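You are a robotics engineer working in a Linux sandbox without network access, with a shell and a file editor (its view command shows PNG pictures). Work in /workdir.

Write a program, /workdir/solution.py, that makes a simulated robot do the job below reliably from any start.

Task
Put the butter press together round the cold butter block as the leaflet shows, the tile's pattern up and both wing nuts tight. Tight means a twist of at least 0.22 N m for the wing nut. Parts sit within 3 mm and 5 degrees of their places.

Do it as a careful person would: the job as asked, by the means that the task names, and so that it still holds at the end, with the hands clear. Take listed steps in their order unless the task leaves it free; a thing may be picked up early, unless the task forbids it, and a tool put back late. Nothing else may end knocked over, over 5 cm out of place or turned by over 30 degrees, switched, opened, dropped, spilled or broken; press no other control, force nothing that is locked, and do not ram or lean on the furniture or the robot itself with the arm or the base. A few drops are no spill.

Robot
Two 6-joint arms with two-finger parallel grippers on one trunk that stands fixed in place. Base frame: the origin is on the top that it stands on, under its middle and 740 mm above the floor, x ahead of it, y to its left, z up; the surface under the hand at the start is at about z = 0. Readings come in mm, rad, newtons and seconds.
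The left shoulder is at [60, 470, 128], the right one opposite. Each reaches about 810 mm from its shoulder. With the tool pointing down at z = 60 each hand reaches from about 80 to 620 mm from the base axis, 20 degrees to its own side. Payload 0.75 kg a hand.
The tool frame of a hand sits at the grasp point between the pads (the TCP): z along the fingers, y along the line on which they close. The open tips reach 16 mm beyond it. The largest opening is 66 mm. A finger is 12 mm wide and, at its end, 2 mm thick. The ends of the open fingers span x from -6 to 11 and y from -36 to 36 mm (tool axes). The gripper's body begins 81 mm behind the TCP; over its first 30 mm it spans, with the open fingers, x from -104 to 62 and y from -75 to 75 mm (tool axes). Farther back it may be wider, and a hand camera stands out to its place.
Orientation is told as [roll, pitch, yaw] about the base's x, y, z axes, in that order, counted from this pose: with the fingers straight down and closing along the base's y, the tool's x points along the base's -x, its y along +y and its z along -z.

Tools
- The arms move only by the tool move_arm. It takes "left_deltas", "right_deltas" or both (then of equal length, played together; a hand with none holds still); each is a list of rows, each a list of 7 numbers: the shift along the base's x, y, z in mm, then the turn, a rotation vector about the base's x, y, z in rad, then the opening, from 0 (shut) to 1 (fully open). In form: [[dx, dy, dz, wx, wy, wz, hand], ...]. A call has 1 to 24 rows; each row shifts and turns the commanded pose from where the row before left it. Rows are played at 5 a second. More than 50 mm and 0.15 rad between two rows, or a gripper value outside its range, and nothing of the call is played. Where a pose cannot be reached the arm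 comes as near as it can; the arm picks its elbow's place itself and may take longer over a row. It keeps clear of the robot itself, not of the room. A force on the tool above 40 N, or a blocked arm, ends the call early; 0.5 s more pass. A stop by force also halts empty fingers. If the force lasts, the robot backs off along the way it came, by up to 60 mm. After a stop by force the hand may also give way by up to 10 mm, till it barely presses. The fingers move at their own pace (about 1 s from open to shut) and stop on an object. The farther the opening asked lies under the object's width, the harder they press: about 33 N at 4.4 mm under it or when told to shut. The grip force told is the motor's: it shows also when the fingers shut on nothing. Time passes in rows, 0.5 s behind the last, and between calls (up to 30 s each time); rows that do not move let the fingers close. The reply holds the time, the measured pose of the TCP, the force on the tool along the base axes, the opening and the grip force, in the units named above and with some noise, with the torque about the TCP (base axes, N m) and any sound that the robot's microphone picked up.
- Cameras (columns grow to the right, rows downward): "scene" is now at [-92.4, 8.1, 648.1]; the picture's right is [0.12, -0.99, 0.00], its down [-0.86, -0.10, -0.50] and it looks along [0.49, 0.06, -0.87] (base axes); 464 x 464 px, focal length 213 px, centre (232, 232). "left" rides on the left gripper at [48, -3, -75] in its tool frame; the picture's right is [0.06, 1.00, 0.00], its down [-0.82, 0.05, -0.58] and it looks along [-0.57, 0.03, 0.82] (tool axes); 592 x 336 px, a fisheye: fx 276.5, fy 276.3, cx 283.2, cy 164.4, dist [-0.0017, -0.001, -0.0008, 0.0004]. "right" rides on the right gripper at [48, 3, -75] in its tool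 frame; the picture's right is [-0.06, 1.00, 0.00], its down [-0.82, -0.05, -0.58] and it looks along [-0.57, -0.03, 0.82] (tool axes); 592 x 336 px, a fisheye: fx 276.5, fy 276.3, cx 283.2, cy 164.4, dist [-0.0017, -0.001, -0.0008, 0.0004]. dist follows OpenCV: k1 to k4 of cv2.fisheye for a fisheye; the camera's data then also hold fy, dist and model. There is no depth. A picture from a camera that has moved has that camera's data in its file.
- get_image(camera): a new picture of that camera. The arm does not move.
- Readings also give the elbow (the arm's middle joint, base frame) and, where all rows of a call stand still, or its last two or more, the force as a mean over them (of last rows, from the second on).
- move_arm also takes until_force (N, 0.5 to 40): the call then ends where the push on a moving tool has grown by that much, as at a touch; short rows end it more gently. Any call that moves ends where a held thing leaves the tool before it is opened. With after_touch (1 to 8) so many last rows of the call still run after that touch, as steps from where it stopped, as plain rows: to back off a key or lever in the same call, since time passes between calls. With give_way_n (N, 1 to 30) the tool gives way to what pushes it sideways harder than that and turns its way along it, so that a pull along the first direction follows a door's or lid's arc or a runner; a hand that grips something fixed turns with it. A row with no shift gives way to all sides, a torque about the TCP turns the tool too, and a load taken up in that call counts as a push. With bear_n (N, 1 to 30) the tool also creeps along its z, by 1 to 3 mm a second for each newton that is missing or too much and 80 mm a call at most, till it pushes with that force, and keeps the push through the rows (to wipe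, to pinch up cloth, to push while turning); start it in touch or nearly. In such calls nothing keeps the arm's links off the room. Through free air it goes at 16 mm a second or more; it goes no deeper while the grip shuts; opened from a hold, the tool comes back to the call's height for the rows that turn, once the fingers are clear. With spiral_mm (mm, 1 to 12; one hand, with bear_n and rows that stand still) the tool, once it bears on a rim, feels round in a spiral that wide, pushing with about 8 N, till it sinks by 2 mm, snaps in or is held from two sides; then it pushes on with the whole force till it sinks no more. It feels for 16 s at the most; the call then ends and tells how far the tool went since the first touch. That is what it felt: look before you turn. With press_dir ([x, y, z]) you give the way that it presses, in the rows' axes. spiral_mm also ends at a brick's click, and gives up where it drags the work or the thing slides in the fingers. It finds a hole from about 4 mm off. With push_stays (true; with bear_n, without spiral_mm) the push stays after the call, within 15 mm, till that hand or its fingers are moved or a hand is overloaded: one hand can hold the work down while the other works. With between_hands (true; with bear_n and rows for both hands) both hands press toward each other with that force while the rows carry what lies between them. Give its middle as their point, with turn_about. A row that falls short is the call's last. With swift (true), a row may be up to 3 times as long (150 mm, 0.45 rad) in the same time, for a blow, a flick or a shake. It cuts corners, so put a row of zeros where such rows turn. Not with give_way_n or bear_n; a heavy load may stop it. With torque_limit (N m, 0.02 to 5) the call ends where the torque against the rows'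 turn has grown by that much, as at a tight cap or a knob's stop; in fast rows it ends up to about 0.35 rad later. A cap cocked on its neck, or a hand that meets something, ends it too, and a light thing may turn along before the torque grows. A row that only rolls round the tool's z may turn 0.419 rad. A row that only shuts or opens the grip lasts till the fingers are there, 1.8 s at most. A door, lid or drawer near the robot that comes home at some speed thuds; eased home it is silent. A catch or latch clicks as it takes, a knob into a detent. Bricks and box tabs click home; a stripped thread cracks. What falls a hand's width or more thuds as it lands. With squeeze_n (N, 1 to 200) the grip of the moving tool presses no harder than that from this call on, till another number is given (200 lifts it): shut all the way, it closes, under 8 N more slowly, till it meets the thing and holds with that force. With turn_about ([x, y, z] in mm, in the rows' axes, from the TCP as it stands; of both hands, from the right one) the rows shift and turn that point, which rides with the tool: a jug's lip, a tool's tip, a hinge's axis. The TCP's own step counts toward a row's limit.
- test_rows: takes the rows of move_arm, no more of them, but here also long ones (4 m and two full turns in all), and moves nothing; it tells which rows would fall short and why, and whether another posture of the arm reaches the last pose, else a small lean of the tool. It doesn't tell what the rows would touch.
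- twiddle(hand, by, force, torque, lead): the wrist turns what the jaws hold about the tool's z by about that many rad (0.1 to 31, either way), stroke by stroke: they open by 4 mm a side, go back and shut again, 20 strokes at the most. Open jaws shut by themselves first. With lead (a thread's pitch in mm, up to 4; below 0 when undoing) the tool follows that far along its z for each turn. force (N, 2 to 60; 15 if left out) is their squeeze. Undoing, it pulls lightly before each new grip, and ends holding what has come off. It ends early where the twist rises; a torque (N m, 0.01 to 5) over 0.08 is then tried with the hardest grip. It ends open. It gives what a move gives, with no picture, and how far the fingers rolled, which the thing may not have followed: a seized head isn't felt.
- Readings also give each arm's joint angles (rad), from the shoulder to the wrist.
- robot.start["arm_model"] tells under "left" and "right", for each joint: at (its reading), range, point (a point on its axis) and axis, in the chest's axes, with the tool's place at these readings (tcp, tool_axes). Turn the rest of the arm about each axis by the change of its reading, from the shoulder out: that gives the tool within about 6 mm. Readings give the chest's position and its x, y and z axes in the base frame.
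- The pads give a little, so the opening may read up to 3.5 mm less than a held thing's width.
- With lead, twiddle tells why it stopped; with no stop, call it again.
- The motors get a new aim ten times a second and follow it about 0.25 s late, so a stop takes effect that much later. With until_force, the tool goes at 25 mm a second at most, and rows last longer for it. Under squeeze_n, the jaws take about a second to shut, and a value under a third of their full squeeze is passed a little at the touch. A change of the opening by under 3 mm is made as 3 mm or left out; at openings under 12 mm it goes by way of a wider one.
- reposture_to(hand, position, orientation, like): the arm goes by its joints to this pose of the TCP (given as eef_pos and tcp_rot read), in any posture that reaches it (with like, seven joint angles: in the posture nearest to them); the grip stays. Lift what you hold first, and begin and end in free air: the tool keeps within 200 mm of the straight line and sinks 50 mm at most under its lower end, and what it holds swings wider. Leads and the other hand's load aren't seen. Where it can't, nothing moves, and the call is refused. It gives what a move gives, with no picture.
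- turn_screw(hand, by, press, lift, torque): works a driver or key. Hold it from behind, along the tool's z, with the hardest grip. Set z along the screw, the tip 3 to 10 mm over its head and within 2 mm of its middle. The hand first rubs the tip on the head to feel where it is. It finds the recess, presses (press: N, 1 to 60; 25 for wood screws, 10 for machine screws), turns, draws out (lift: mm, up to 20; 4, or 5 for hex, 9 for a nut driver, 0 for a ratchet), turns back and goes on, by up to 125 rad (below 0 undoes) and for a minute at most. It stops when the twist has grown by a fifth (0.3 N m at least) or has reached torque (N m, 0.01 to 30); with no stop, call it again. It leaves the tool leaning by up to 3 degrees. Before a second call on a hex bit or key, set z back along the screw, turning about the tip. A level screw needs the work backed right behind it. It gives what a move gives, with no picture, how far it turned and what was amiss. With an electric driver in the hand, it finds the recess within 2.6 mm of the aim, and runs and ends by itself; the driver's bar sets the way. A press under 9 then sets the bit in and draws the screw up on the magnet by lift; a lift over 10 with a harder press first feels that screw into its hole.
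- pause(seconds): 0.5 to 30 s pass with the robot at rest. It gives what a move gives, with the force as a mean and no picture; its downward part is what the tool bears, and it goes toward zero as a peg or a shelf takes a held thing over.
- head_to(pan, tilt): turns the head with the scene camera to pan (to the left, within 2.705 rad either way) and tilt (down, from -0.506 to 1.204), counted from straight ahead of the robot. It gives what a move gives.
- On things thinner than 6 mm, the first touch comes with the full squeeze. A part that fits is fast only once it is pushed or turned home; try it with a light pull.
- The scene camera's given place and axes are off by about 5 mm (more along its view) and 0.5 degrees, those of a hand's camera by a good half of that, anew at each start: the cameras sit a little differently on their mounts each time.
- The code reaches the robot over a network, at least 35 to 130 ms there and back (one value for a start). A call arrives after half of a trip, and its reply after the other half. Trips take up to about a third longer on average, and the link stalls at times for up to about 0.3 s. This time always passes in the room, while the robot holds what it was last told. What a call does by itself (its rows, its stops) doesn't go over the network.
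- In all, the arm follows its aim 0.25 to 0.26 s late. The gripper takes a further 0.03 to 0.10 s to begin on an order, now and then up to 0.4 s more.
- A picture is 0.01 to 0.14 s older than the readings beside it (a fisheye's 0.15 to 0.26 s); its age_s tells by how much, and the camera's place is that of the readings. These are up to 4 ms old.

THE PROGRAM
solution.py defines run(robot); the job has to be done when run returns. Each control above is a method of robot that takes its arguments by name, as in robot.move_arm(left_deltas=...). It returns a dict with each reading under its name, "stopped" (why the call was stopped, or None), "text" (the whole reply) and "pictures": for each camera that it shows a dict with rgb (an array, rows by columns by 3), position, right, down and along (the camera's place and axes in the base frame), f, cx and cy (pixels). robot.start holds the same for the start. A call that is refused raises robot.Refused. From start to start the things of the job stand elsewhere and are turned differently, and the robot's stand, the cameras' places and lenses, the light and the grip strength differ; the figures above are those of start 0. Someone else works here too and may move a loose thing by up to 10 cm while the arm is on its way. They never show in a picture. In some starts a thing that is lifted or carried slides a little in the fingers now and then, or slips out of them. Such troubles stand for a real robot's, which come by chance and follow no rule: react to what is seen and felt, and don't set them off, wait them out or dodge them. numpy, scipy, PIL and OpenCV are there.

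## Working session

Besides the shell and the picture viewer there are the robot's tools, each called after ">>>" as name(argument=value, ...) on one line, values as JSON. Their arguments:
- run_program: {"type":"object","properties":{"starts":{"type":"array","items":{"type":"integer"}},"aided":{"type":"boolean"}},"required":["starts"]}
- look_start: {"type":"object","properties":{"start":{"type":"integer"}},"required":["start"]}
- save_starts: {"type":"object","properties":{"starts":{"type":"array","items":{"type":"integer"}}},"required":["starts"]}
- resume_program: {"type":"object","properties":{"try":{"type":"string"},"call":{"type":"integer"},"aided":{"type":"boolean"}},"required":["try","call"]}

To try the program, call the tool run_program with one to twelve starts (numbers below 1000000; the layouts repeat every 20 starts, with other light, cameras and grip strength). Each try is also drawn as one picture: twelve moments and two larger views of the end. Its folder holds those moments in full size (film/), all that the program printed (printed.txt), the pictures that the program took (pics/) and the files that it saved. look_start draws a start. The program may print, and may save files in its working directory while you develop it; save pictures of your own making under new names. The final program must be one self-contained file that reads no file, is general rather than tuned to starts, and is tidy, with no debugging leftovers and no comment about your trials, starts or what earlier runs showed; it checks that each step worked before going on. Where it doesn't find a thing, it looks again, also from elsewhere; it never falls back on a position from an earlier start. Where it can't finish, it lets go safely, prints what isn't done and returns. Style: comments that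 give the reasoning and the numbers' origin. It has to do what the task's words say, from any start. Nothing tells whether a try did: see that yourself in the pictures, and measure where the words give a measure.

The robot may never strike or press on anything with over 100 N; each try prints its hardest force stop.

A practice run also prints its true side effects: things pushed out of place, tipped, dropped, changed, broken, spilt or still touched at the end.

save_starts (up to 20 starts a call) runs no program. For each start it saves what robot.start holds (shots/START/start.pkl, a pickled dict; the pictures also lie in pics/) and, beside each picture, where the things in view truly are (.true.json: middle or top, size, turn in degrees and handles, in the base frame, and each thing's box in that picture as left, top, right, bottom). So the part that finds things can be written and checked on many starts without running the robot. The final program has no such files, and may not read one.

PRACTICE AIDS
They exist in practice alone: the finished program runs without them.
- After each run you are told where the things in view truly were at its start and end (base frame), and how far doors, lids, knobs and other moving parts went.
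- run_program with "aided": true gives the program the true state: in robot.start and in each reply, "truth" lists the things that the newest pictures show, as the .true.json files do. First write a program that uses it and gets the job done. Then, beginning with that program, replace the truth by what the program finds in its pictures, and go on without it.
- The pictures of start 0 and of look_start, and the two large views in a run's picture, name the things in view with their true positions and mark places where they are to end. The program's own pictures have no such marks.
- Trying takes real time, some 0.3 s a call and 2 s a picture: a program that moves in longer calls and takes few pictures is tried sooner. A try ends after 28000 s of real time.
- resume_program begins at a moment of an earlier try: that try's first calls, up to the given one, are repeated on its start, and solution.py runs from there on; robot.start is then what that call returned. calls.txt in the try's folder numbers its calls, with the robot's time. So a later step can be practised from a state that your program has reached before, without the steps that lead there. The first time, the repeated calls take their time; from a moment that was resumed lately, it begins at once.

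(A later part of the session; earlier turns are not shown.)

```bash
cd /workdir/dev; cat p3_parts.py; cat p4_hand.py
```

```text
from p2_vision import *  # DEV

# ---------------------------------------------------------------------------
# The parts. Sizes in mm, measured in the hand cameras' pictures. Each part's
# origin is under its middle, with x along its length and z up.
# ---------------------------------------------------------------------------

BOTH = (-1, 1)
MAT_TOP, BASE_TOP, FLOOR, BUTTER_TOP, ROD_TOP = 8.0, 30.0, 22.0, 76.0, 136.5
# A nut slides down a rod's bare end to the thread, and is screwed to the collar.
THREAD_TOP, COLLAR_TOP, PITCH = 125.5, 118.0, 1.25
ROD_X, SLOT_Y, NOTCH_X, HOLE_X, HOLE_Y = 100.0, 34.0, 56.0, 28.0, 48.0


def box(half_x, half_y, low, high, x=0.0, y=0.0):
    return [(x - half_x, low), (x + half_x, low), (x + half_x, high), (x - half_x, high)], y - half_y, y + half_y


def base_with(*plates):
    return Shape([box(125, 68, 3, BASE_TOP), *plates],
                 rounds=[(i * ROD_X, 0, 3.8, BASE_TOP, ROD_TOP) for i in BOTH],
                 cuts=[box(49.5, 25.3, FLOOR, BASE_TOP)] + [box(78.5, 6.45, FLOOR, BASE_TOP, y=i * SLOT_Y) for i in BOTH],
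                 bores=[(i * HOLE_X, j * HOLE_Y, 4.8, 12, BASE_TOP) for i in BOTH for j in BOTH], spacing=4)


BASE, BASE_AND_BAR = base_with(), base_with(box(117.9, 16, 91.7, 106))
# The tile's twelve printed ovals, as short tangents, fix its pose better than
# its pale outline does, and they show only while the pattern is up.
TILE = Shape([box(48.3, 24.6, 0.5, 20)], lines=[
    [(i * x + 4.1 * np.cos(a + da), j * 7.5 + 4.9 * np.sin(a + da), 20) for da in (-0.12, 0.12)]
    for i in BOTH for j in BOTH for x in (12.5, 22.5, 32.5) for a in np.arange(6) * np.pi / 3])
BUTTER = Shape([box(45.1, 23.3, 0.5, 33.3)])
LONG_BOARD = Shape([box(77.9, 6, 0, 64)], cuts=[box(6.5, 6, 36, 64, x=i * NOTCH_X) for i in BOTH])
END_BOARD = Shape([box(53.8, 6, 0, 56)], cuts=[box(6.6, 6, 0, 28.8, x=i * SLOT_Y) for i in BOTH])
PEG = Shape(rounds=[(0, 0, 4.6, 0, 18), (0, 0, 6.9, 18, 61.7)], spacing=1.5)
BAR = Shape([box(48, 26.4, 0.5, 15.7), box(117.9, 16, 15.7, 30)], bores=[(i * ROD_X, 0, 4.8, 15.7, 30) for i in BOTH])
COLLAR = Shape(rounds=[(0, 0, 13, 0, 12)], bores=[(0, 0, 4.5, 0, 12)], spacing=1.5)
WING = np.array([(7, 2.6), (16.6, 5.3), (22, 13.4), (21, 24), (14, 25), (7, 13)])
NUT = Shape([(WING, -1.5, 1.5), (WING[::-1] * (-1, 1), -1.5, 1.5)], rounds=[(0, 0, 8.6, 0, 12)],
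            bores=[(0, 0, 4.2, 0, 12)], spacing=1.5)
MAT = Shape([box(130, 140, 0, MAT_TOP)], spacing=6)
# The leaflet is an A3 card that leans back by 30 degrees. It is known by its
# sides and by its dark plan of the press; its origin is under its foot.
CARD = apply(turn(y=0.53), [(0, y, z) for y in range(-210, 211, 15) for z in range(0, 316, 15)])
LEAFLET = Shape(spacing=5, lines=apply(turn(y=0.53), [[(0, i * 210, 30), (0, i * 210, 200)] for i in BOTH]
                                       + [[(0, y, 16), (0, y, 86)] for y in (-61, -189)]
                                       + [[(0, -61, z), (0, -189, z)] for z in (16, 86)]))

# A finger in the tool's axes, with y counted outward from its pad: the tip's
# near and far corner, and points far up the outer and the inner edge.
FINGER = np.array([[8.82, 0.34, 17.4], [-0.98, -0.11, 16.2], [18.38, 23.88, -32.6], [-20.82, 5.53, -37.39]])


def finger(points, side, width):
    return (np.asarray(points, float) + (0, width / 2, 0)) * (1, side, 1)


def finger_edges(width):
    lines = []
    for side in BOTH:
        near, far, outer, inner = finger(FINGER, side, width)
        for a, b, first, last in ((near, outer, 0.04, 0.88), (near, far, 0.12, 0.88), (far, inner, 0.04, 1)):
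            lines.append((a + first * (b - a), a + last * (b - a)))
    return Shape(lines=lines, spacing=1.5)


def mask_fingers(picture, tool, width):
    """Takes the fingers out of a picture's free part: the blade, and the boss
    and carrier behind it, which fill the picture's lower corners."""
    blade = [*FINGER, (-30, 9, -62), (-30, 40, -66), (20, 4, -48)]
    boss = [(25.5, 0, -42), (25.5, 29, -42), (25.5, 29, -56), (25.5, 0, -56), (20, 29, -36), (20, 0, -36),
            (-5, 4, -66), (0, 70, -68), (20, 50, -62)]
    for side in BOTH:
        for corners in (blade, boss):
            corners = finger(corners, side, width)
            along = corners[:, None] + np.linspace(0, 1, 5)[:, None, None, None] * (corners - corners[:, None])
            picture.free = picture.cover(apply(tool, along.reshape(-1, 3)))


# The tips' corners, and the corners of the gripper's body and of its camera.
TIP_CORNERS = [(x, 2, 17) for x in (-1, 9)]
BODY_CORNERS = np.array([(x, side * y, z) for side in BOTH for x, y, z in (
    (-104, 30, -81), (-104, 30, -111), (-30, 75, -81), (30, 75, -81), (65, 25, -63), (65, 25, -111))])


def gripper_depth(points, opening):
    """How deep points (tool axes) lie in the room that the gripper takes up,
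    the gap between its fingers included. Below zero they lie outside."""
    x, y, back = points[:, 0], np.abs(points[:, 1]), 17 - points[:, 2]
    fingers = [back, 110 - back, x + 1 + 0.37 * back, 9 + 0.3 * back - x, opening / 2 + 2 + 0.46 * back - y]
    body = [back - 90, 230 - back, x + 104, 65 - x, 75 - y]
    return np.maximum(np.min(fingers, 0), np.min(body, 0))


def tips(x=0, y=0, z=0, yaw=0, lean=0):
    """The tool's pose with the middle of its fingertips at a point."""
    return shift(x, y, z) @ pointing_down(yaw, lean) @ shift(x=-4, z=-17)


@dataclass(eq=False)
class Kind:
    """A kind of part, and how it is found, taken and put in."""
    name: str
    shape: Shape
    side: str               # the hand on whose side it is laid out
    seats: list             # its places, counted from the base
    grip: np.ndarray        # the tool's pose on it for putting it in
    width: float            # its width there
    opening: float          # the fingers' opening on the way to it
    entry: float            # how far over its seat it first meets the press
    hover: float            # how far over its seat it is clear of everything
    loose: float = 2.5      # how far over its seat it is safely in
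    drop: float = 3.0       # how far over its seat it may be let go
    foot: float = 0.0       # the height on it that first meets the press
    lean: tuple = (0.02, 0.03)  # how it leans outward, along x and y, to go in
    aside: tuple = (0, 0)   # how far outward it is held meanwhile
    sweep: tuple = (9, 5.5)  # how far it is wiggled, first outward along x
    symmetry: int = 2       # in how many turns about z it looks the same
    turns: int = 2          # in how many turns about z it may go in
    squeeze: float = 200    # the most that it may be squeezed with, in N
    own_eye: bool = False   # whether the hand that holds it sees it well
    tint: tuple = ANY_TINT
    plain: float = 0.5      # the score of a fit at which it counts as seen
    seated: float = 0.55    # the same in its seat, whose own edges add to it
    rests: tuple = ()       # other ways to lie, each with the regrips it needs
    steady: float = 0.1     # how far off such a way it may be set down
    pinches: tuple = ()     # pairs of points at which it can be turned over
    room: float = 14        # by how much the fingers open beyond them

    def __post_init__(self):
        self.rests = [(np.eye(4), 0), *self.rests]
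        self.ups = np.array([[*(rest @ spin)[2, :3], regrips] for rest, regrips in self.rests for spin in ring(self.symmetry)])

    def alike(self, rest):
        """In how many turns about the vertical it looks the same at a rest."""
        return self.symmetry if abs(rest[2, 2]) > 0.99 else 1

    def unrest(self, ups):
        """For directions (part axes) that are to point up: 10 for each regrip
        that would be left to do, and up to 4 for being set down askew."""
        askew = np.arccos(np.clip(ups @ self.ups[:, :3].T, -1, 1)) / self.steady
        return np.min(10 * self.ups[:, 3] + 4 * askew + 40 * (askew > 1), -1)


def across(half, *places):
    """Pinches across y at some (x, z)."""
    return [[(x, -half, z), (x, half, z)] for x, z in places]


def all_round(radius, z):
    return [apply(spin, across(radius, (0, z))[0]) for spin in ring(12, np.pi)]


def ears(inner, outer, z):
    """Pinches between a board's notches and its ends."""
    return [[(i * inner, 0, z), (i * outer, 0, z)] for i in BOTH]


QUARTER = np.pi / 2
ON_END, ON_SIDE = turn(y=QUARTER), turn(x=QUARTER)
# In the leaflet's order. The grips on the tile and the butter lean so that
# the gripper's body passes the rods. The butter breaks under a full grip. The
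# pegs are held so that the fingers' narrower side faces the boards.
KINDS = [
    Kind("pattern tile", TILE, "right", [shift(z=FLOOR)], tips(z=10.5, lean=0.19), 50, 66, entry=8, hover=13,
         own_eye=True, seated=0.5, rests=[(ON_END, 1), (ON_SIDE, 2), (turn(y=np.pi), 2)], steady=0.13,
         pinches=across(24.6, (-36, 10), (36, 10)) + [[(x, 0, 0), (x, 0, 20)] for x in (-30, 30)]),
    Kind("butter", BUTTER, "right", [shift(z=42)], tips(z=14, lean=0.1), 48, 66, entry=0, hover=6,
         lean=(0, 0), sweep=(0, 0), squeeze=8, tint=((-0.025, 0.08), (0.035, 1.0)), plain=0.35, seated=0.35,
         rests=[(ON_END, 1), (ON_SIDE, 2)], steady=0.2,
         pinches=across(23.3, (-25, 17), (25, 17)) + [[(x, 0, 0), (x, 0, 33)] for x in (-20, 20)]),
    Kind("long board", LONG_BOARD, "left", [shift(0, i * SLOT_Y, FLOOR) for i in BOTH], tips(z=54), 12, 30,
         entry=8, hover=60, lean=(0.015, 0.06), aside=(-1, 1.5),
         rests=[(ON_SIDE, 1)], pinches=ears(62.5, 77.9, 52), room=7),
    Kind("end board", END_BOARD, "left", [shift(i * NOTCH_X, 0, BASE_TOP) @ turn(z=QUARTER) for i in BOTH],
         tips(z=45), 12, 30, entry=56, hover=61, loose=22, drop=22, lean=(0.06, 0.015),
         rests=[(ON_SIDE, 1)], pinches=ears(40.6, 53.8, 12), room=7),
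    Kind("peg", PEG, "left", [shift(i * HOLE_X, j * HOLE_Y, 12) @ turn(z=j * QUARTER) for j in BOTH for i in BOTH],
         tips(x=2.5, z=38), 14, 30, entry=18, hover=79, loose=11, lean=(-0.13, 0.01), aside=(2.5, 0.3), sweep=(-9, 0),
         symmetry=24, turns=1, own_eye=True, tint=((0.2, 1.0), (-1.0, 1.0)), seated=0.45,
         rests=[(ON_SIDE, 1)], pinches=all_round(6.9, 45)),
    Kind("plunger bar", BAR, "right", [shift(z=76)], tips(z=18.5), 32, 54,
         entry=45, hover=50, loose=7, foot=15.7, lean=(0.01, 0.06)),
    Kind("collar", COLLAR, "right", [shift(i * ROD_X, 0, 106) @ turn(z=QUARTER) for i in BOTH], tips(z=2), 26, 42,
         entry=30.5, hover=37, loose=22, lean=(-0.2, 0), aside=(-2.5, 0), sweep=(9, 2), symmetry=24, own_eye=True,
         tint=((-0.02, 0.06), (-0.05, 0.06)), seated=0.42, rests=[(turn(x=0.55), 1), (ON_SIDE, 1)], steady=0.5,
         pinches=all_round(13, 6)),
    Kind("wing nut", NUT, "right", [shift(i * ROD_X, 0, THREAD_TOP) @ turn(z=QUARTER) for i in BOTH], tips(x=-2, z=1.5), 17, 34,
         entry=11, hover=17, loose=4.5, lean=(-0.2, 0), aside=(-2.5, 0), sweep=(9, 2), own_eye=True,
         tint=((-0.02, 0.2), (0.13, 1.0)), seated=0.45, steady=0.55,
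         rests=[(ON_SIDE @ turn(z=roll), 1) for roll in (0, 0.35, -0.35)] + [(turn(x=2.05), 1)],
         pinches=[[(-22, 0, 14), (22, 0, 14)], [(0, 0, 0), (0, 0, 12)]]),
]


@dataclass(eq=False)
class Part:
    """A part's pose counts from the robot while it is loose, and from the base
    once it is put in."""
    kind: Kind
    place: np.ndarray

    @property
    def middle(self):
        return apply(self.place, self.kind.shape.middle)

    @property
    def points(self):
        return apply(self.place, self.kind.shape.points)
from p3_parts import *  # DEV

# ---------------------------------------------------------------------------
# A hand: its camera, its calibration and its moves
# ---------------------------------------------------------------------------

# How far the joints' true angles may lie from their readings (one sigma).
OFFSET_DOUBT = np.array([0.015, 0.012, 0.012, 0.06, 0.03, 0.05])
VERBOSE = False  # DEV
ANY_POSE = np.array([0.1, 0.1, 0.1, 9, 9, 9])
TURN_ROUND = np.array([0, 0.022, 0.008, 0, 0.008, 0])
CLEAR_HEIGHT = ROD_TOP + 30


class Hand(Arm):
    def __init__(self, robot, side, readings):
        super().__init__(robot, side, readings)
        data = robot.start["pictures"][side]
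        left, _, right = np.linalg.svd(np.transpose([data["right"], data["down"], data["along"]]))
        self.mount = inv(self.read()) @ pose(left @ right, data["position"])
        # The kind of part that it holds, and that part's pose in the tool's axes.
        self.held, self.grip = None, np.eye(4)
        # The fingers' opening when they took it.
        self.span = 0.0
        # Where this hand sees the base. The two hands differ by some mm.
        self.base = None
        self.outward = np.sign(self.shoulder[1])

    def snap(self):
        picture = Picture(self.robot.get_image(camera=self.side)["pictures"][self.side], self.tool @ self.mount)
        picture.hand, picture.read, picture.width = self, self.read(), self.width
        return picture

    def look(self):
        picture = self.snap()
        mask_fingers(picture, self.tool, picture.width)
        return picture

    def hold(self, grip):
        """Notes how the load sits. The pads centre it and square it up, so
        only its shifts along them and its turn between them are taken."""
        about = shift(*(self.grip @ shift(*self.held.shape.middle))[:3, 3])
        _, pitch, _, x, _, z = six(inv(about) @ grip @ inv(self.grip) @ about)
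        self.grip = about @ nudge([0, pitch, 0, x, 0, z]) @ inv(about) @ self.grip

    def has_lost(self):
        return bool(self.held) and self.width < 0.6 * self.span

    def update(self, pictures):
        """Tells pictures anew where they were taken from."""
        for picture in pictures:
            picture.camera = self.true(picture.read) @ self.mount

    def find_mount(self, pictures):
        """Finds where the camera sits from the open fingers in its pictures.
        In the mean of several, only the fingers stay sharp."""
        mean = Picture(dict(pictures[0].data, rgb=np.mean([p.rgb for p in pictures], 0, np.float32)), self.mount)
        found = search([mean], finger_edges(pictures[0].width), np.eye(4), [0.005] * 3 + [3] * 3)
        if found.score > 0.6:
            self.mount = inv(found.place) @ self.mount
        self.update(pictures)
        for picture in pictures:
            mask_fingers(picture, self.true(picture.read), picture.width)

    def gap(self, point):
        """How far a point is from the shoulder, seen from above."""
        return np.linalg.norm(point[:2] - self.shoulder[:2])

    def strain(self, tool):
        """How awkward a pose is for the arm."""
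        q = self.joints(tool)
        return 100 * (not self.reaches(tool)) + max(self.stretch(tool) - 560, 0) / 10 + 0.3 * q[5] ** 2 + q[3] ** 2

    @property
    def foot(self):
        """What leads the way down, in the tool's axes."""
        return self.grip @ shift(z=self.held.foot) if self.held else shift(z=17)

    def within_reach(self, aim):
        """A commanded pose, leaned about its foot as far as the arm needs."""
        foot = shift(*(aim @ self.foot)[:3, 3])
        out = aim[:2, 3] - self.shoulder[:2]
        axis = np.array([out[1], -out[0], 0]) / np.linalg.norm(out)
        for lean in np.arange(0, 1.0, 0.01):
            leaned = foot @ turn(*lean * axis) @ inv(foot) @ aim
            if self.stretch(leaned) < 594 and self.joints(leaned)[4] < JOINT_HIGH[4]:
                return leaned
        return aim

    def play(self, aims, *arguments, **options):
        aims = [self.within_reach(aim) for aim in aims]
        try:
            return super().play(aims, *arguments, **options)
        except Slip:
            # It also stops so for a part that is set down or let go.
            if self.held:
                raise
            return super().play(aims[-1:], *arguments, **options)

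    def line(self, start, goal, pitch=30):
        count = int(distance(start, goal) / pitch) + 1
        return [self.within_reach(between(start, goal, (i + 1) / count)) for i in range(count)]

    def raised(self, aim, height):
        """A commanded pose, lifted till fingers and load are above a height."""
        load = [apply(self.grip, self.held.shape.points)] if self.held else []
        lowest = apply(self.true(aim), np.vstack([BODY_CORNERS, TIP_CORNERS, *load]))[:, 2].min()
        return shift(z=max(height - lowest, 0)) @ aim

    def route(self, goal, height):
        """The commanded poses up to a height, across, and down to a pose. The
        way down is slow, so that a force stop would come in time."""
        start, goal = self.aim, self.command(goal)
        up, down = self.line(start, self.raised(start, height)), self.line(goal, self.raised(goal, height), 18)
        return up, self.swing(up[-1], down[-1]), down[-2::-1] + [self.within_reach(goal)]

    def travel(self, goal, opening=None, height=CLEAR_HEIGHT):
        self.play(sum(self.route(goal, height), []), opening, still=2)

    def park(self):
        spot = shift(260, 450 * self.outward, 260) @ pointing_down()
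        if distance(self.tool, spot) > 30:
            self.travel(spot)

    def settle(self, goal, opening=None, rise=10.0, within=0.3, tries=4):
        """Comes to a pose precisely. Friction holds each joint short of its
        command, so every try backs off and lets all joints arrive from the
        side that they keep on the way down; what is missing is added. Arrivals
        scatter by about 0.5 mm, so a small miss is only half believed."""
        goal = self.within_reach(self.command(goal))
        q = self.joints(goal)
        way = np.where(self.joints(shift(z=-10) @ goal) - q < -0.001, -1, 1)
        back = shift(z=rise) @ self.forward(q - way * TAKE_UP)
        for _ in range(tries):
            self.play([back, back] + [between(back, goal, share) for share in (0.55, 0.85, 1)], opening, still=2)
            miss = six(inv(goal @ self.foot) @ self.read() @ self.foot)
            size = np.linalg.norm(miss * [30, 30, 60, 1, 1, 0.3])
            self.aim = between(goal, self.read(), 1 if size > 2 else 0.5)
            if VERBOSE: print("   settle", (miss * [1e3, 1e3, 1e3, 1, 1, 1]).round(2))  # DEV
            if size < within:
                break

    def slide(self, step, opening=None, pace=10.0, still=2, **options):
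        """Shifts the command by a step in the robot's axes."""
        self.play(self.line(self.aim, shift(*step) @ self.aim), opening, still, pace, **options)

    def rise(self, height, pace=8.0):
        """Lifts the tool straight up after a way down. The joints that turn
        round first cross their friction together, else the tool veers by 5 mm."""
        goal, q = self.tool[2, 3] + height, self.joints(self.aim)
        way = np.sign(np.round(self.joints(shift(z=10) @ self.aim) - q, 3))
        start = self.forward(q + way * TURN_ROUND)
        self.play([start] + self.line(start, shift(z=height) @ start), pace=pace, still=0)
        if self.tool[2, 3] < goal - 3:
            self.slide((0, 0, goal - self.tool[2, 3]), pace=pace, still=0)


# One look at a thing: the hand, its joint readings, the thing's middle in the
# tool's axes, and the weights that make a miss there a number of sigmas.
Sighting = namedtuple("Sighting", "hand joints local weight")


def sighting(picture, shape, found):
    # Beyond a fit's own doubt, the arm's play moves the camera by this much.
    doubt = np.linalg.inv(found.told + 1e-3 * np.eye(6)) + np.diag(np.square([0.002] * 3 + [0.4] * 3))
    return Sighting(picture.hand, picture.hand.joints(picture.read),
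                    picture.hand.mount @ inv(picture.camera) @ found.place @ shift(*shape.middle),
                    np.linalg.cholesky(np.linalg.inv(doubt)).T)


def calibrate(hands, things):
    """Finds the joint offsets under which things that lie on the table are
    seen level, at its height, and in one place from every side. Each thing
    comes as its shape and its sightings. Returns their poses."""
    count = 6 * len(hands)
    start = np.r_[np.ravel([hand.offsets for hand in hands]), np.zeros(4 * len(things))]
    scale = np.r_[np.tile(OFFSET_DOUBT, len(hands)), [10, 10, 1, 0.03] * len(things)]

    def seen(view, x):
        return view.hand.forward(view.joints + x[:count].reshape(-1, 6)[hands.index(view.hand)]) @ view.local

    first = [flat(seen(views[0], start) @ shift(*-shape.middle)) for shape, views in things]

    def places(x):
        return [shift(*step[:3]) @ place @ turn(z=step[3]) for place, step in zip(first, x[count:].reshape(-1, 4))]

    def misses(x):
        result = [(x / scale)[:count], x[count + 2::4]]
        for (shape, views), place in zip(things, places(x)):
            result += [view.weight @ six(inv(seen(view, x)) @ place @ shift(*shape.middle)) for view in views]
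        return np.concatenate(result)

    x = least_squares(misses, start, x_scale=scale, loss="soft_l1", f_scale=2, max_nfev=30).x
    for hand, offsets in zip(hands, x[:count].reshape(-1, 6)):
        hand.offsets = offsets
    return places(x)
```

```bash
cd /workdir/dev; sed -n 1,330p p6_job.py
```

```text
from p5_table import *  # DEV

# ---------------------------------------------------------------------------
# The job
# ---------------------------------------------------------------------------

ATTEMPTS = 8
# A push of 2 N finds a rim, and is too light to turn a part in the fingers.
FEEL = dict(bear_n=2.0, press_dir=[0, 0, -1])
# A full grip on the very edge of a part shoots it away like a pip.
GENTLE = 12
# The costs of a grip at which the fingers come within about 2 mm of something
# else, and at which the room that they need is 12 mm short.
CRAMPED, HOPELESS = 30, 160
# The offsets across the wiggle, in mm, at which a part is tried in turn.
ACROSS = (0, -1.2, 1.5, 0, 3, -2.2, 1.5, 0)
# The fingers turn a nut by its hub. Once that slips, they catch its wings.
ON_HUB = tips(x=-4, z=5)
# The twist to be read on a tight nut, in N m. The task asks for 0.22; the
# reading holds some 0.1 of the wrist's friction, and peaks of 0.4 come and go.
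TIGHT = 0.7


def screwed(angle):
    """How a nut moves when it is turned clockwise."""
    return shift(z=-PITCH * angle / (2 * np.pi)) @ turn(z=-angle)


class Job(Table):

    # -- Sliding the base to where both arms reach all of it ----------------

    def awkward(self, base):
        """Beyond 520 mm from its shoulder a hand can hardly point down, and
        the gripper needs room between the near rod and the post."""
        far = [self.hand_for(kind).gap((base @ seat)[:, 3]) - 520 for kind in KINDS for seat in kind.seats]
        near = [135 - np.linalg.norm(apply(base, (i * ROD_X, 0, 0))[:2]) for i in BOTH]
        return np.sum(np.square(np.maximum(far + near + near, 0))) / 50

    def plan_slide(self):
        """The hand, its grip, and the poses of the base on a clear way to the
        best free spot; nothing if that is hardly better than where it is."""
        start = flat(self.right.base)
        points = np.vstack([part.points[::3] for part in self.loose] + [apply(mat, MAT.points) for mat in self.mats]
                           + [apply(self.leaflet, CARD[CARD[:, 2] < 30]), POST[POST[:, 2] < 10]])

        def crowded(base):
            room = np.max(np.abs(apply(inv(base), points)[:, :2]) - BASE.half[:2], 1).min()
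            return max(18 - room, 0) ** 2 / 10

        goal = min((shift(x, y) @ turn(z=yaw) for x, y, yaw in product(
            range(200, 251, 10), range(-10, 61, 10), np.arange(-0.5, 0, 0.1))),
            key=lambda base: self.awkward(base) + crowded(base))
        log("slide", self.awkward(start), "->", self.awkward(goal), crowded(goal), mm(goal))
        if self.awkward(start) < self.awkward(goal) + 15:
            return None
        plans = []
        for detour, flip in product(np.linspace(0, 1, 100), ring(2)):
            x, y, yaw = detour * self.random.uniform(-1, 1, 3) * (70, 70, 0.7)
            via = shift(x, y) @ between(start, goal @ flip, 0.5) @ turn(z=yaw)
            path = []
            for a, b in ((start, via), (via, goal @ flip)):
                count = int(max(distance(a, b) / 12, abs(heading(inv(a) @ b)) / 0.08)) + 1
                path += [between(a, b, (i + 1) / count) for i in range(count)]
            plans.append((len(path) / 3 + sum(map(crowded, path)), path))
        _, path = min(plans, key=lambda plan: plan[0])
        # The fingers go into the two slots, leaning so that the body passes the rods.
        hand, grip = min(product(self.hands, [flip @ tips(z=23, lean=0.19) for flip in ring(2)]),
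                         key=lambda pair: max(pair[0].strain(base @ pair[1]) for base in [start, *path]))
        log(" plan", _, len(path), hand.side, max(hand.strain(base @ grip) for base in [start, *path]))
        return hand, grip, path

    def slide_base(self):
        for _ in range(3):
            plan = self.plan_slide()
            if plan is None:
                break
            self.drag(*plan)
        for hand in self.hands:
            hand.base = hand.base @ turn(z=np.pi * (hand.base[0, 0] < 0))
        if self.awkward(self.right.base) > 150:
            raise Mishap("the base does not come within reach")

    def drag(self, hand, grip, path):
        self.other(hand).park()
        self.go(hand, shift(z=45) @ hand.base @ grip, 62)
        self.see_base(hand)
        if distance(hand.base, path[0]) > 30:
            raise Mishap("the base has been moved")
        hand.settle(shift(z=14) @ hand.base @ grip, within=1, tries=3)
        hand.play([hand.command(shift(z=-1.5) @ hand.base @ grip)], pace=5, still=2)
        log(" at grip", mm(inv(hand.base @ grip) @ hand.tool), hand.force)
        hand.play([], 0, still=6, squeeze_n=200)
        hand.aim, grip = hand.read(), inv(hand.base) @ hand.tool
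        # The soft arm trails by up to 50 mm, so the command takes a lead. In z
        # the lead takes a little of the base's weight.
        lead, now = np.zeros(4), hand.base
        for wanted in path + path[-1:] * 3:
            if hand.width < 50:
                break
            lead[2] += np.clip(0.4 * (hand.force[2] + 5), -3, 4)
            hand.play([hand.command(shift(*lead[:3]) @ wanted @ turn(z=lead[3]) @ grip)], pace=8, still=1)
            now = hand.tool @ inv(grip)
            lead += 0.6 * np.r_[wanted[:2, 3] - now[:2, 3], 0, heading(inv(now) @ wanted)]
        log(" dragged", mm(inv(wanted) @ now), lead, hand.force, hand.width)
        self.base_moved(hand, flat(now))
        hand.play([hand.command(shift(z=3) @ hand.base @ grip)], pace=10, still=2)
        hand.play([], 62, still=4)
        hand.slide((0, 0, 60), FULL_OPENING, pace=8)
        # The base slips in the fingers, by up to 0.2 rad and 15 mm.
        before = hand.base
        for doubt in ([0.001, 0.001, 0.12, 10, 6, 0.1], [0.01, 0.01, 0.02, 3, 3, 1.5]):
            self.see_base(hand, doubt)
        seen, hand.base = hand.base, before
        self.base_moved(hand, seen)
        log(" base now", mm(seen), DEV.truth(None))

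    # -- Taking a part ------------------------------------------------------

    def above_ground(self, tool, *widths):
        """A pose, raised as far as the fingertips need while they close."""
        corners = apply(tool, [finger(TIP_CORNERS, side, width) for side in BOTH for width in widths])
        return shift(z=max(np.max(self.ground(corners) + 0.5 - corners[..., 2]), 0)) @ tool

    def final_grips(self, part):
        """Grips that take a part the way it is put in."""
        kind = part.kind
        if slope(part.place) < 0.8:
            for spin in ring(kind.symmetry):
                tool = part.place @ spin @ kind.grip
                raised = self.above_ground(tool, kind.width, kind.opening)
                yield Grip(distance(tool, raised) + 10 * abs(tool[2, 1]), raised, kind.width, kind.opening, part.place @ spin)

    def turning_grips(self, part, urge):
        """Grips that pinch a part at some lean, to set it down at another. The
        greater the urge, the more it counts that this gets it nearer to upright."""
        kind, leans = part.kind, np.arange(-0.9, 0.91, 0.1)
        ups = np.array([pointing_down(0, lean)[2, :3] for lean in leans])
        for ends in apply(part.place, np.reshape(kind.pinches, (-1, 2, 3))):
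            for a, b in (ends, ends[::-1]):
                width = np.linalg.norm(b - a)
                x, y, z = (b - a) / width
                for roll, lean in product([0, z / 2, z], leans) if abs(z) < 0.45 else ():
                    # The tips' lower corner goes 8 mm below the pinch, if it can.
                    attitude = turn(z=np.arctan2(-x, y)) @ turn(x=roll) @ pointing_down(0, lean)
                    tool = shift(*(a + b) / 2 - (0, 0, 8)) @ attitude @ shift(-4 - np.clip(10 * lean, -5, 5), 0, -17)
                    raised = self.above_ground(tool, width, width + 5)
                    depth = 9.5 - distance(tool, raised) - abs(z - roll) * width / 2
                    left_to_do = np.min(kind.unrest(ups @ (inv(tool) @ part.place)[:3, :3]) + 3 * leans ** 2)
                    yield Grip(max(4 - depth, 0) ** 2 / 2 + 8 * abs(z - roll) + urge * left_to_do + lean ** 2,
                               raised, width, width + kind.room, part.place, depth < 5)

    def grasp(self, hand, part, grip):
        kind, shape = part.kind, part.kind.shape
        self.tried.append(grip.tool)
        self.go(hand, shift(z=32) @ grip.tool, min(grip.opening + 10, FULL_OPENING))
        hand.settle(shift(z=20) @ grip.tool, within=1.5, tries=3)
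        # A last look from the very posture of the grip. It tells little of depth.
        picture = hand.look()
        picture.others = self.things(hand, part)
        found = search([picture], shape, grip.place, [0.01, 0.01, 0.01, 1.5, 1.5, 1.5])
        DEV.draw(self, picture, shape, found.place)  # DEV
        moved = shift(*(apply(found.place, shape.middle) - part.middle) * (1, 1, 0.5))
        log(" near", found.score, moved[:3, 3])
        if found.score < kind.plain - 0.1:
            self.lose(part)
        part.place, tool = moved @ grip.place, moved @ grip.tool
        hand.play(hand.line(hand.aim, hand.command(tool)), grip.opening, pace=8, still=2, until_force=18)
        if grip.low:
            hand.play([], grip.width + 5, still=2)
            hand.play([], still=3, **FEEL)
            hand.slide((0, 0, 2), still=0)
        at = mm(inv(tool) @ hand.tool)  # DEV
        hand.play([], 0, still=8, squeeze_n=min(kind.squeeze, GENTLE) if grip.low else kind.squeeze)
        log(" shut", hand.width, at, hand.force)
        if abs(hand.width + 1 - grip.width) > 5:
            raise Mishap(f"the fingers did not close on the {kind.name}")
        self.loose.remove(part)
        hand.held, hand.grip, hand.span = kind, inv(tool) @ part.place, hand.width
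        hand.hold(inv(hand.tool) @ part.place)
        hand.rise(35)

    def free_spot(self, hand):
        """A spot with room for the load and the fingers, on even ground and
        within easy reach. Pale parts show best on a mat."""
        radius = np.linalg.norm(hand.held.shape.half)
        spots = grid(hand, 15).reshape(-1, 3)
        spots[:, 2] = self.ground(spots)
        room = KDTree(self.obstacles(hand)[:, :2]).query(spots[:, :2])[0] - radius
        to_edge = KDTree(np.vstack([apply(mat, MAT.points)[:, :2] for mat in self.mats])).query(spots[:, :2])[0]
        off = np.abs(np.linalg.norm((spots - hand.shoulder)[:, :2], axis=1) - 350)
        cost = (4 * np.maximum(30 - room, 0) - np.minimum(room, 100) / 2 + 3 * np.maximum(radius + 10 - to_edge, 0)
                + (off / 25) ** 2 + 40 * (spots[:, 2] == 0) + 1000 * (to_edge > 130))
        return spots[cost.argmin()]

    def lay_down(self, hand):
        """Sets the load down on a free spot: upright if the arm can lean far
        enough, else lying across the arm, ready for the next grip."""
        kind, shape = hand.held, hand.held.shape
        picture = hand.look()
        found = search([picture], shape, hand.tool @ hand.grip, [0.06, 0.06, 0.06, 2, 2, 2])
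        DEV.draw(self, picture, shape, found.place)  # DEV
        log(" in hand", found.score, mm(inv(hand.tool @ hand.grip) @ found.place))
        if found.score > 0.55:
            hand.grip = inv(hand.tool) @ found.place
        spot = self.free_spot(hand)
        outward, opening, grips = (spot - hand.shoulder)[:2], hand.width + 2 + kind.room, []
        for yaw, lean in product(np.arange(16) * np.pi / 8, np.arange(-1, 1.01, 0.04)):
            part = Part(kind, pointing_down(yaw, lean) @ hand.grip)
            down = shift(*spot - (*part.middle[:2], part.points[:, 2].min()))
            tool = self.above_ground(down @ pointing_down(yaw, lean), hand.width, opening)
            cost = kind.unrest(part.place[2, :3]) + 5 * abs(part.place[:2, 2] @ outward) / np.linalg.norm(outward)
            grips.append(Grip(cost + distance(tool, down), tool, hand.width, opening))
        cost, tool, *_ = self.choose(hand, grips)
        part = Part(kind, tool @ hand.grip)
        log(" lay", cost, spot, "slope", slope(part.place), "lean", np.arcsin(-tool[2, 0]))
        self.go(hand, shift(z=25) @ tool)
        hand.settle(shift(z=10) @ tool, within=2, tries=2)
        hand.held = None
        self.loose.append(part)
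        hand.play([hand.command(shift(z=-0.5) @ tool)], pace=4, still=2)
        hand.play([], hand.width + 8, still=5)
        hand.play([], opening, still=2)
        hand.rise(40)
        return part

    def best_grip(self, hand, part, urge, *gone):
        """The best grip on a part, were some others gone, and whether it is
        the one for putting it in."""
        final = self.choose(hand, self.final_grips(part), part, *gone)
        turning = self.choose(hand, self.turning_grips(part, urge) if final.cost > 10 else [], part, *gone)
        log(" grips", final.cost, turning.cost, turning.width, turning.low, *[other.kind.name for other in gone])
        return (final, True) if final.cost < turning.cost + 10 else (turning, False)

    def pick(self, hand, part, may_make_room=True):
        """Takes a part the way it is put in. If need be, it first moves a
        neighbour out of the way, or turns the part over."""
        for urge in range(1, 7):
            if not self.inspect(hand, part):
                self.lose(part)
            grip, is_final = self.best_grip(hand, part, urge)
            if grip.cost > CRAMPED + 10 * urge and may_make_room:
                costs = {other: self.best_grip(hand, part, urge, other)[0].cost for other in self.loose
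                         if other is not part and np.linalg.norm(other.middle - part.middle) < 160}
                if min(costs.values(), default=np.inf) < grip.cost - 20:
                    self.pick(hand, min(costs, key=costs.get), False)
                    self.lay_down(hand)
                    continue
            if grip.cost > HOPELESS:
                break
            self.grasp(hand, part, grip)
            if is_final:
                return
            part = self.lay_down(hand)
        raise Mishap(f"there is no grip on the {part.kind.name}")

    # -- Putting a part in --------------------------------------------------

    def watch(self, hand):
        """Brings a hand to where it sees the press obliquely, from its side."""
        views = [Grip(10 * abs(angle - 0.95), flat(hand.base) @ turn(z=-angle * hand.outward) @ tips(x=-185, z=60, lean=0.7))
                 for angle in (0.75, 0.95, 1.15)]
        view = self.choose(hand, views).tool
        if distance(hand.tool, view) > 20:
            self.go(hand, view, FULL_OPENING)
            hand.slide((0, 0, 0))
            self.see_base(hand, ROUGHLY)

    def measure(self, hand, low=False):
        """Sees where the base is, and how the load sits in the fingers. A
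        hand's own camera sees the boards edge on, so the other one helps."""
        kind = hand.held
        if hand.has_lost():
            raise Mishap(f"the {kind.name} has slipped")
        # From low down, fingers and parts hide too much of the base.
        picture = hand.look() if low and kind.own_eye else self.see_base(hand, [0.002, 0.002, 0.006, 1.5, 1.5, 0.5])
        if not kind.own_eye:
            picture = self.see_base(self.other(hand))
            mask_fingers(picture, picture.hand.base @ inv(hand.base) @ hand.tool, hand.width)
        # The pads centre the load, so the doubt lies in the plane between them.
        base, doubt = picture.hand.base, np.array([0.006, 0.06, 0.006, 3, 0.3, 2])
        found = search([self.hide(picture, hand)], kind.shape, base @ self.load(hand), doubt)
        if found.score < 0.65:
            slid = search([picture], kind.shape, base @ self.load(hand), 3 * doubt, 8)
            found = slid if slid.score > found.score + 0.1 else found
        DEV.draw(self, picture, kind.shape, found.place)  # DEV
        grip = inv(hand.tool) @ hand.base @ inv(base) @ found.place
        log(" held", found.score, found.share, mm(inv(hand.grip) @ grip))
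        if found.score > kind.plain and found.share > 0.2:
            hand.hold(grip)

    def over(self, hand, seat):
        """The load's pose, counted from its seat."""
        return inv(seat) @ self.load(hand)

    def feel_in(self, hand, seat, lean, sweep):
        """Rests the leaning load on the rim and wiggles it till it sinks. The
        wiggle is wider than the arm's play, and sets it upright on the way."""
        kind = hand.held
        hand.play([], still=4, **FEEL)
        log(" press", mm(self.over(hand, seat)), hand.force)
        foot = flat(hand.base) @ shift(*(inv(hand.base) @ hand.tool @ hand.foot)[:3, 3])
        middle, hand.aim = inv(foot) @ hand.tool, hand.read()

        def height():
            return self.over(hand, seat)[2, 3]

        def wiggle(row, size=1):
            x, y, spin = size * np.sin(2 * np.pi * row / np.array([48, -12, 8]))
            back = lean * np.clip(row / 12 - 1, 0, 1)
            return hand.command(foot @ shift(*sweep * (x, y))
                                @ turn(back[1], -back[0], min(2 / kind.shape.half[0], 0.04) * spin) @ middle)

        row = 0
        trace = []  # DEV
        while height() > kind.loose and row < 32 + 2 * (kind.entry - kind.loose):
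            before = height()
            hand.play([wiggle(row + i + 1) for i in range(6)], **FEEL)
            row += 6
            trace.append(f"{height():.1f}({self.over(hand, seat)[0, 3]:.1f},{self.over(hand, seat)[1, 3]:.1f})")  # DEV
            while kind.loose < height() < before - 5:
                before, row = height(), max(row, 24)
                hand.play([wiggle(row, 0)], still=4, **FEEL)
                trace.append(f"d{height():.1f}")  # DEV
        # What is in is let down rather than dropped.
        before = kind.loose + 1
        while kind.drop < height() < before - 1:
            before = height()
            hand.play([wiggle(24, 0)], still=1 + 2 * (before > 12), **FEEL)
            trace.append(f"h{height():.1f}/{hand.force[2]:.0f}")  # DEV
```

```bash
cd /workdir/dev; sed -n 330,660p p6_job.py
```

```text
            trace.append(f"h{height():.1f}/{hand.force[2]:.0f}")  # DEV
        log("  ", *trace)
        # The arm gives by 1 mm for 2 N; the command comes up by as much.
        hand.play([shift(z=max(hand.force[2], 0) / 2) @ wiggle(24, 0)], pace=3, still=1)
        hand.aim = hand.read()

    def put(self, hand, seat):
        kind, obstacles = hand.held, self.obstacles(hand)
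        # Outward from the middle of the press, or else toward the shoulder.
        outward = np.where(seat[:2, 3], np.sign(seat[:2, 3]), (-1, hand.outward))
        lean = outward * kind.lean

        def tool_at(seat, height, across=0.0):
            return (hand.base @ shift(*outward * np.add(kind.aside, (0, across)), height) @ shift(*seat[:3, 3])
                    @ turn(-lean[1], lean[0]) @ pose(seat[:3, :3]) @ inv(hand.grip))

        seat = min((seat @ spin for spin in ring(kind.turns)),
                   key=lambda seat: self.trouble(hand, tool_at(seat, kind.loose), kind.width + 4, obstacles))
        # A part that goes down past others keeps off them at first. It does so
        # along the arm, so that the shoulder need not swing back afterwards.
        along = (hand.base @ seat)[:2, 3] - hand.shoulder[:2]
        passes = kind.hover > kind.entry + 10
        off = shift(*3.5 * passes * np.sign(along @ hand.base[:2, 1] * outward[1]) * along / np.linalg.norm(along))
        self.go(hand, tool_at(seat, kind.hover + 15))
        for across in ACROSS:
            hand.settle(tool_at(seat, kind.hover + 3), within=2, tries=2)
            self.measure(hand)
            hand.settle(off @ tool_at(seat, kind.hover, across), within=0.8)
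            if passes:
                for tool in (off @ tool_at(seat, kind.entry + 22, across), tool_at(seat, kind.entry + 4, across)):
                    hand.aim = between(hand.aim, hand.read(), 0.7)
                    hand.play([hand.command(tool)], pace=8, still=2)
            log(" hover", across, mm(self.over(hand, seat)))
            self.feel_in(hand, seat, lean, outward * kind.sweep)
            log(" ->", mm(self.over(hand, seat)))
            # The part may have slid up in the fingers instead of going down.
            if self.over(hand, seat)[2, 3] < kind.loose + 1.5:
                self.measure(hand, low=True)
            place = self.over(hand, seat)
            highest = place[2, 3] + np.abs(place[2, :2]) @ kind.shape.half[:2]
            if highest < kind.loose + 3 and np.hypot(*place[:2, 3]) < (5 if lean.any() else 1.6):
                break
            hand.rise(kind.hover + 3 - place[2, 3])
        else:
            raise Mishap(f"the {kind.name} does not go in")
        # The fingers open wide only when they are clear of the neighbours.
        hand.held, self.astray = None, hand.tool[:3, 3]
        hand.play([], kind.width + 4, still=5)
        hand.rise(18, pace=5)
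        hand.slide((0, 0, 30), still=0)
        if not self.sits(hand, kind, seat):
            raise Mishap(f"the {kind.name} is not in its place")

    def sits(self, hand, kind, seat):
        """Whether a part is seen in its seat, if need be from a second side.
        One that is seen beside or above it is noted as loose."""
        pictures, shape = [], kind.shape
        spin = 0.3 if shape is NUT else 0.02
        for _ in range(2):
            self.look_at(hand, Part(kind, hand.base @ seat), *pictures)
            picture = self.hide(self.see_base(hand, ROUGHLY))
            picture.camera = inv(hand.base) @ picture.camera
            picture.others = [(other, inv(hand.base) @ place) for other, place in picture.others]
            pictures.append(picture)
            found = search(pictures, shape, seat, [0.02, 0.02, spin, 1.5, 1.5, 2])
            if found.score < 0.7:
                high = search(pictures, shape, shift(z=10) @ seat, [0.08, 0.08, max(spin, 0.05), 4, 4, 8], 8)
                found = high if high.score > found.score + 0.1 and high.place[2, 3] > seat[2, 3] - 3 else found
            for picture in pictures: DEV.draw(self, picture, shape, found.place)  # DEV
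            miss = inv(seat @ shift(*shape.middle)) @ found.place @ shift(*shape.middle)
            log(" sits", found.score, found.share, mm(miss), DEV.truth(Part(kind, hand.base @ found.place)))
            # A part that has missed its seat rests at least 8 mm higher with
            # one end. Only the butter has nothing to guide it sideways.
            down = miss[2, 3] + np.abs(miss[2, :2]) @ shape.half[:2] < 5 and slope(miss) < 0.15
            if found.score > kind.seated and down and np.hypot(*miss[:2, 3]) < (3.5 if any(kind.sweep) else 2.5):
                self.placed.append(Part(kind, shift(*seat[:3, 3]) @ turn(z=heading(found.place))))
                return True
        if found.score > kind.seated:
            self.loose.append(Part(kind, hand.base @ found.place))
        return False

    def fetch(self, kind):
        """Takes up a part of a kind, and returns the hand that holds it."""
        while self.missing(kind):
            self.look_for(kind)
        # First what lies on the press, then what is nearest.
        hand = self.hand_for(kind)
        part = min((part for part in self.loose if part.kind is kind),
                   key=lambda part: hand.gap(part.middle) - 1000 * (distance(part.place, hand.base) < 150))
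        hand = self.hand_to_fetch(part, hand)
        self.other(hand).park() if kind.own_eye else self.watch(self.other(hand))
        self.pick(hand, part)
        return hand

    def fit_part(self, kind, seat):
        log("==", kind.name, seat[:2, 3], "call", self.robot.n, "t", self.right.readings["t"])
        hand = self.hand_for(kind)
        if self.missing(kind) and np.linalg.norm(self.astray - (hand.base @ seat)[:3, 3]) < 120:
            # What was lost over its seat may have fallen into it.
            self.other(hand).park()
            if self.sits(hand, kind, seat):
                return
        self.put(self.fetch(kind), seat)

    # -- The butter in its box ----------------------------------------------

    def see_butter(self, hand):
        """How far the butter is off the middle. Seen from straight above, none
        of its edges is behind a board."""
        butter = next(part for part in self.placed if part.kind.shape is BUTTER)
        views = [Grip(5 * (lean + 0.5), flat(hand.base) @ shift(z=255) @ pointing_down(yaw, lean) @ shift(*-hand.mount[:3, 3]))
                 for yaw in (0, np.pi) for lean in (-0.5, -0.4)]
        self.go(hand, self.choose(hand, views).tool, FULL_OPENING)
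        hand.slide((0, 0, 0))
        picture = self.hide(self.see_base(hand, ROUGHLY), butter)
        found = search([picture], BUTTER, hand.base @ butter.place, [0.003, 0.003, 0.02, 2.5, 2.5, 0.3])
        DEV.draw(self, picture, BUTTER, found.place)  # DEV
        log(" butter", found.score, found.share, mm(inv(hand.base) @ found.place), DEV.butter())
        if found.score < 0.5:
            raise Mishap("the butter is not seen in its box")
        return (found.place - hand.base)[:3, 3] * (1, 1, 0)

    def draw_butter(self, hand, step):
        """Draws the butter along by its top, which sticks to the fingertips
        more than it does to the tile. Only the wrist moves: its friction is
        worth 1 mm at the tips, and that of the shoulder 5 mm."""
        over = self.choose(hand, [Grip(0, hand.base @ spin @ tips(z=BUTTER_TOP + 6), opening=20) for spin in ring(2)]).tool
        self.go(hand, shift(z=20) @ over, 20)
        hand.settle(over, within=1.5, tries=2)
        hand.play([], still=6, **FEEL)
        hand.aim, start, length = hand.read(), (hand.tool @ hand.foot)[:3, 3], np.linalg.norm(step)
        wrist = shift(*apply(hand.aim, (0, 0, -WRIST_TO_TCP)))
        swing = wrist @ turn(*0.003 * np.cross(hand.aim[:3, 2], step / length)) @ inv(wrist)
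        trace = []  # DEV
        for _ in range(14):
            hand.play([swing @ hand.aim])
            trace.append(((hand.tool @ hand.foot)[:3, 3] - start).round(1))  # DEV
            if ((hand.tool @ hand.foot)[:3, 3] - start) @ step / length > 0.8 * length:
                break
        log("  drawn", step, *trace[-2:], len(trace), hand.force)
        hand.rise(20, pace=4)

    def centre_butter(self):
        """The boards have shoved the butter about on their way in, and the bar
        may add 1 mm to that."""
        self.right.park()
        for allowed in (1.3, 1.3, 1.5, 1.5, 1.8, 1.8):
            miss = self.see_butter(self.left)
            if np.linalg.norm(miss) < allowed:
                return
            self.draw_butter(self.left, -miss)
        raise Mishap("the butter does not come to the middle")

    # -- The wing nuts ------------------------------------------------------

    def see_nut(self, hand, nut, spin):
        """Sees how a nut is turned. Its height follows from that, and better
        than from the picture. Returns how far the base has been dragged."""
        picture, guess = self.hide(hand.look(), nut), hand.base @ nut.place
        found = search([picture], NUT, guess, [0.01, 0.01, spin, 1.5, 1.5, 2])
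        if found.score < 0.6:
            wide = orient([picture], NUT, apply(guess, NUT.middle), ring(8, np.pi), [0.02, 0.02, 0.2, 4, 4, 4])
            found = wide if wide.score > found.score + 0.05 else found
        DEV.draw(self, picture, NUT, found.place)  # DEV
        log("  nut", found.score, mm(inv(guess) @ found.place)[2:], nut.place[2, 3] - COLLAR_TOP, DEV.truth(Part(nut.kind, found.place)))
        if found.score < 0.45:
            raise Mishap("a wing nut is not seen on its rod")
        drift = found.place[:2, 3] - guess[:2, 3]
        hand.base = shift(*drift) @ hand.base
        nut.place = nut.place @ screwed(QUARTER - (heading(inv(guess) @ found.place) + QUARTER) % np.pi)
        return drift

    def stroke(self, hand, nut, angle):
        """Turns the nut that a hand holds. Tells whether it has become tight."""
        first = hand.wrist
        snug = hand.roll(angle, 0.3 if nut.place[2, 3] > COLLAR_TOP + 1.5 else 0.1,
                         sink=-screwed(angle)[2, 3], torque_limit=0.12)
        log(" stroke", angle, hand.wrist - first, hand.width, hand.force, hand.twist, snug)
        trace = []  # DEV
        # Small steps, since the soft wrist winds up by some 4 N m a radian.
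        for _ in range(snug * int((first + angle + 0.25 - hand.wrist) / 0.05)):
            hand.roll(0.05, 0.06, still=2)
            trace.append(f"{hand.wrist - first:.2f}:{hand.twist:.2f}/{hand.width:.1f}{hand.readings.pop('sound', '')}")  # DEV
            if hand.twist > TIGHT:
                break
        if trace: log("  ", *trace)  # DEV
        tight = snug and hand.twist > TIGHT
        nut.place = nut.place @ screwed(hand.wrist - first)
        if snug:
            hand.roll(-0.1, 0.06)
        return tight

    def screw(self, nut, lowest=None):
        """Turns a nut down in half turns till it is tight, or at a height."""
        log("== screw", lowest, "call", self.robot.n, "t", self.right.readings["t"])
        hand = self.hand_for(nut.kind)
        self.find_base()
        self.other(hand).park()
        obstacles, bias = self.obstacles(hand, nut), np.zeros(3)

        def tool_at(wrist):
            tool = shift(*bias) @ hand.base @ nut.place @ ON_HUB
            return tool @ turn(z=wrist - hand.joints(tool)[5])

        def start():
            """The wrist's angle at which the fingers are square to the wings."""
            return end - np.pi - 0.3 + (hand.joints(hand.base @ nut.place @ ON_HUB)[5] - end + 0.3) % np.pi

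        # All strokes end at the wrist's angle that leaves the most room.
        end = min(np.arange(0.6, 2.7, 0.2), key=lambda end: sum(
            self.trouble(hand, tool_at(end - back), 56, obstacles) for back in np.linspace(0, 3.4, 8)))
        self.go(hand, shift(z=40) @ tool_at(start()), 60)
        self.see_base(hand, ROUGHLY)
        self.see_nut(hand, nut, 0.15)
        for _ in range(26):
            if abs(start() - hand.wrist) > 0.5:
                hand.roll(start() - hand.wrist, 0.4, still=2)
            hand.play([hand.command(tool_at(start()))], 56, pace=8, still=1)
            # Far out, friction may hold the arm 6 mm too high or too low.
            if distance(hand.tool, tool_at(start())) > 2.5:
                log("  resettle", mm(inv(tool_at(start())) @ hand.tool))
                hand.settle(tool_at(start()), rise=6, within=1.2, tries=3)
            hand.play([], 0, still=5, squeeze_n=200)
            if abs(hand.width - 16) > 3:
                # Lower down is the wider collar, and higher up the thinner rod.
                log("  missed", hand.width)
                bias[2] += 3 * np.sign(hand.width - 16)
                hand.play([], 56, still=4)
                self.see_nut(hand, nut, 0.3)
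                continue
            left = (nut.place[2, 3] - lowest) * 2 * np.pi / PITCH if lowest else np.inf
            done = left < end - hand.wrist + 0.5
            done |= self.stroke(hand, nut, np.clip(left, 0, end - hand.wrist))
            hand.play([], 56, still=4)
            if done:
                self.see_nut(hand, nut, 0.4)
                return hand.rise(35)
            hand.roll(start() - hand.wrist, 0.4, still=2)
            # A hand that turns beside the rod's axis drags the base along.
            bias[:2] -= 0.4 * self.see_nut(hand, nut, 0.1)
            hand.aim = between(hand.aim, hand.read(), 0.8)
        raise Mishap("a wing nut does not get tight")

    def tighten(self, first, second):
        """One nut alone would only rock the bar, so the first stops at its
        height. Then they take turns till one of them hardly gives any more."""
        self.persist(self.screw, first, COLLAR_TOP - 0.2)
        for nut in (second, first) * 4:
            before = nut.place[2, 3]
            self.persist(self.screw, nut)
            log(" gave", before - nut.place[2, 3])
            if before - nut.place[2, 3] < PITCH / 8:
                return
        raise Mishap("the wing nuts do not stay tight")

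    # -- The whole ----------------------------------------------------------

    def recover(self):
        """After a mishap: frees and lifts the hands, and lays down their loads."""
        for hand in self.hands:
            hand.aim = hand.read()
            if hand.held:
                hand.play([], still=5)
            if hand.has_lost():
                hand.held, self.astray = None, hand.tool[:3, 3]
            if not hand.held:
                hand.play([], hand.width + 10, still=4)
            if hand.tool[2, 3] < 170:
                hand.rise(min(170 - hand.tool[2, 3], 80))
        for hand in self.hands:
            if hand.held:
                self.lay_down(hand)

    def persist(self, step, *arguments):
        """Does a step, and does it again after each mishap."""
        for attempt in range(ATTEMPTS):
            try:
                if attempt:
                    self.recover()
                if attempt and self.mats:
                    self.find_base()
                return step(*arguments)
            except Mishap as mishap:
                print(f"Trouble: {mishap}.")
        raise Mishap("too many attempts have failed")

    def assemble(self):
        self.persist(self.survey)
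        DEV.save("survey", self)  # DEV
        self.persist(self.slide_base)
        DEV.save("slid", self)  # DEV
        for kind in KINDS:
            if kind.shape is BAR:
                self.persist(self.centre_butter)
            for seat in kind.seats:
                self.persist(self.fit_part, kind, seat)
                DEV.save(f"{len(self.placed)}", self)  # DEV
        self.tighten(*self.placed[-2:])

    def left_to_do(self):
        counts = {kind.name: len(kind.seats) - sum(part.kind is kind for part in self.placed) for kind in KINDS}
        return [f"putting in {count} x {name}" for name, count in counts.items() if count] + ["tightening the wing nuts"]

    def withdraw(self):
        """Lays down what is still held, and takes both hands clear."""
        for _ in range(3):
            try:
                self.recover()
                for hand in self.hands:
                    hand.park()
                return
            except Mishap as mishap:
                print(f"Trouble: {mishap}.")
        print("The hands could not be taken clear.")


def run(robot):
    job = Job(robot)
    try:
        job.assemble()
        print("The butter press is together, and both wing nuts are tight.")
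    except Mishap as mishap:
        print(f"Giving up: {mishap}. Not done: {', '.join(job.left_to_do())}.")
    job.withdraw()
```

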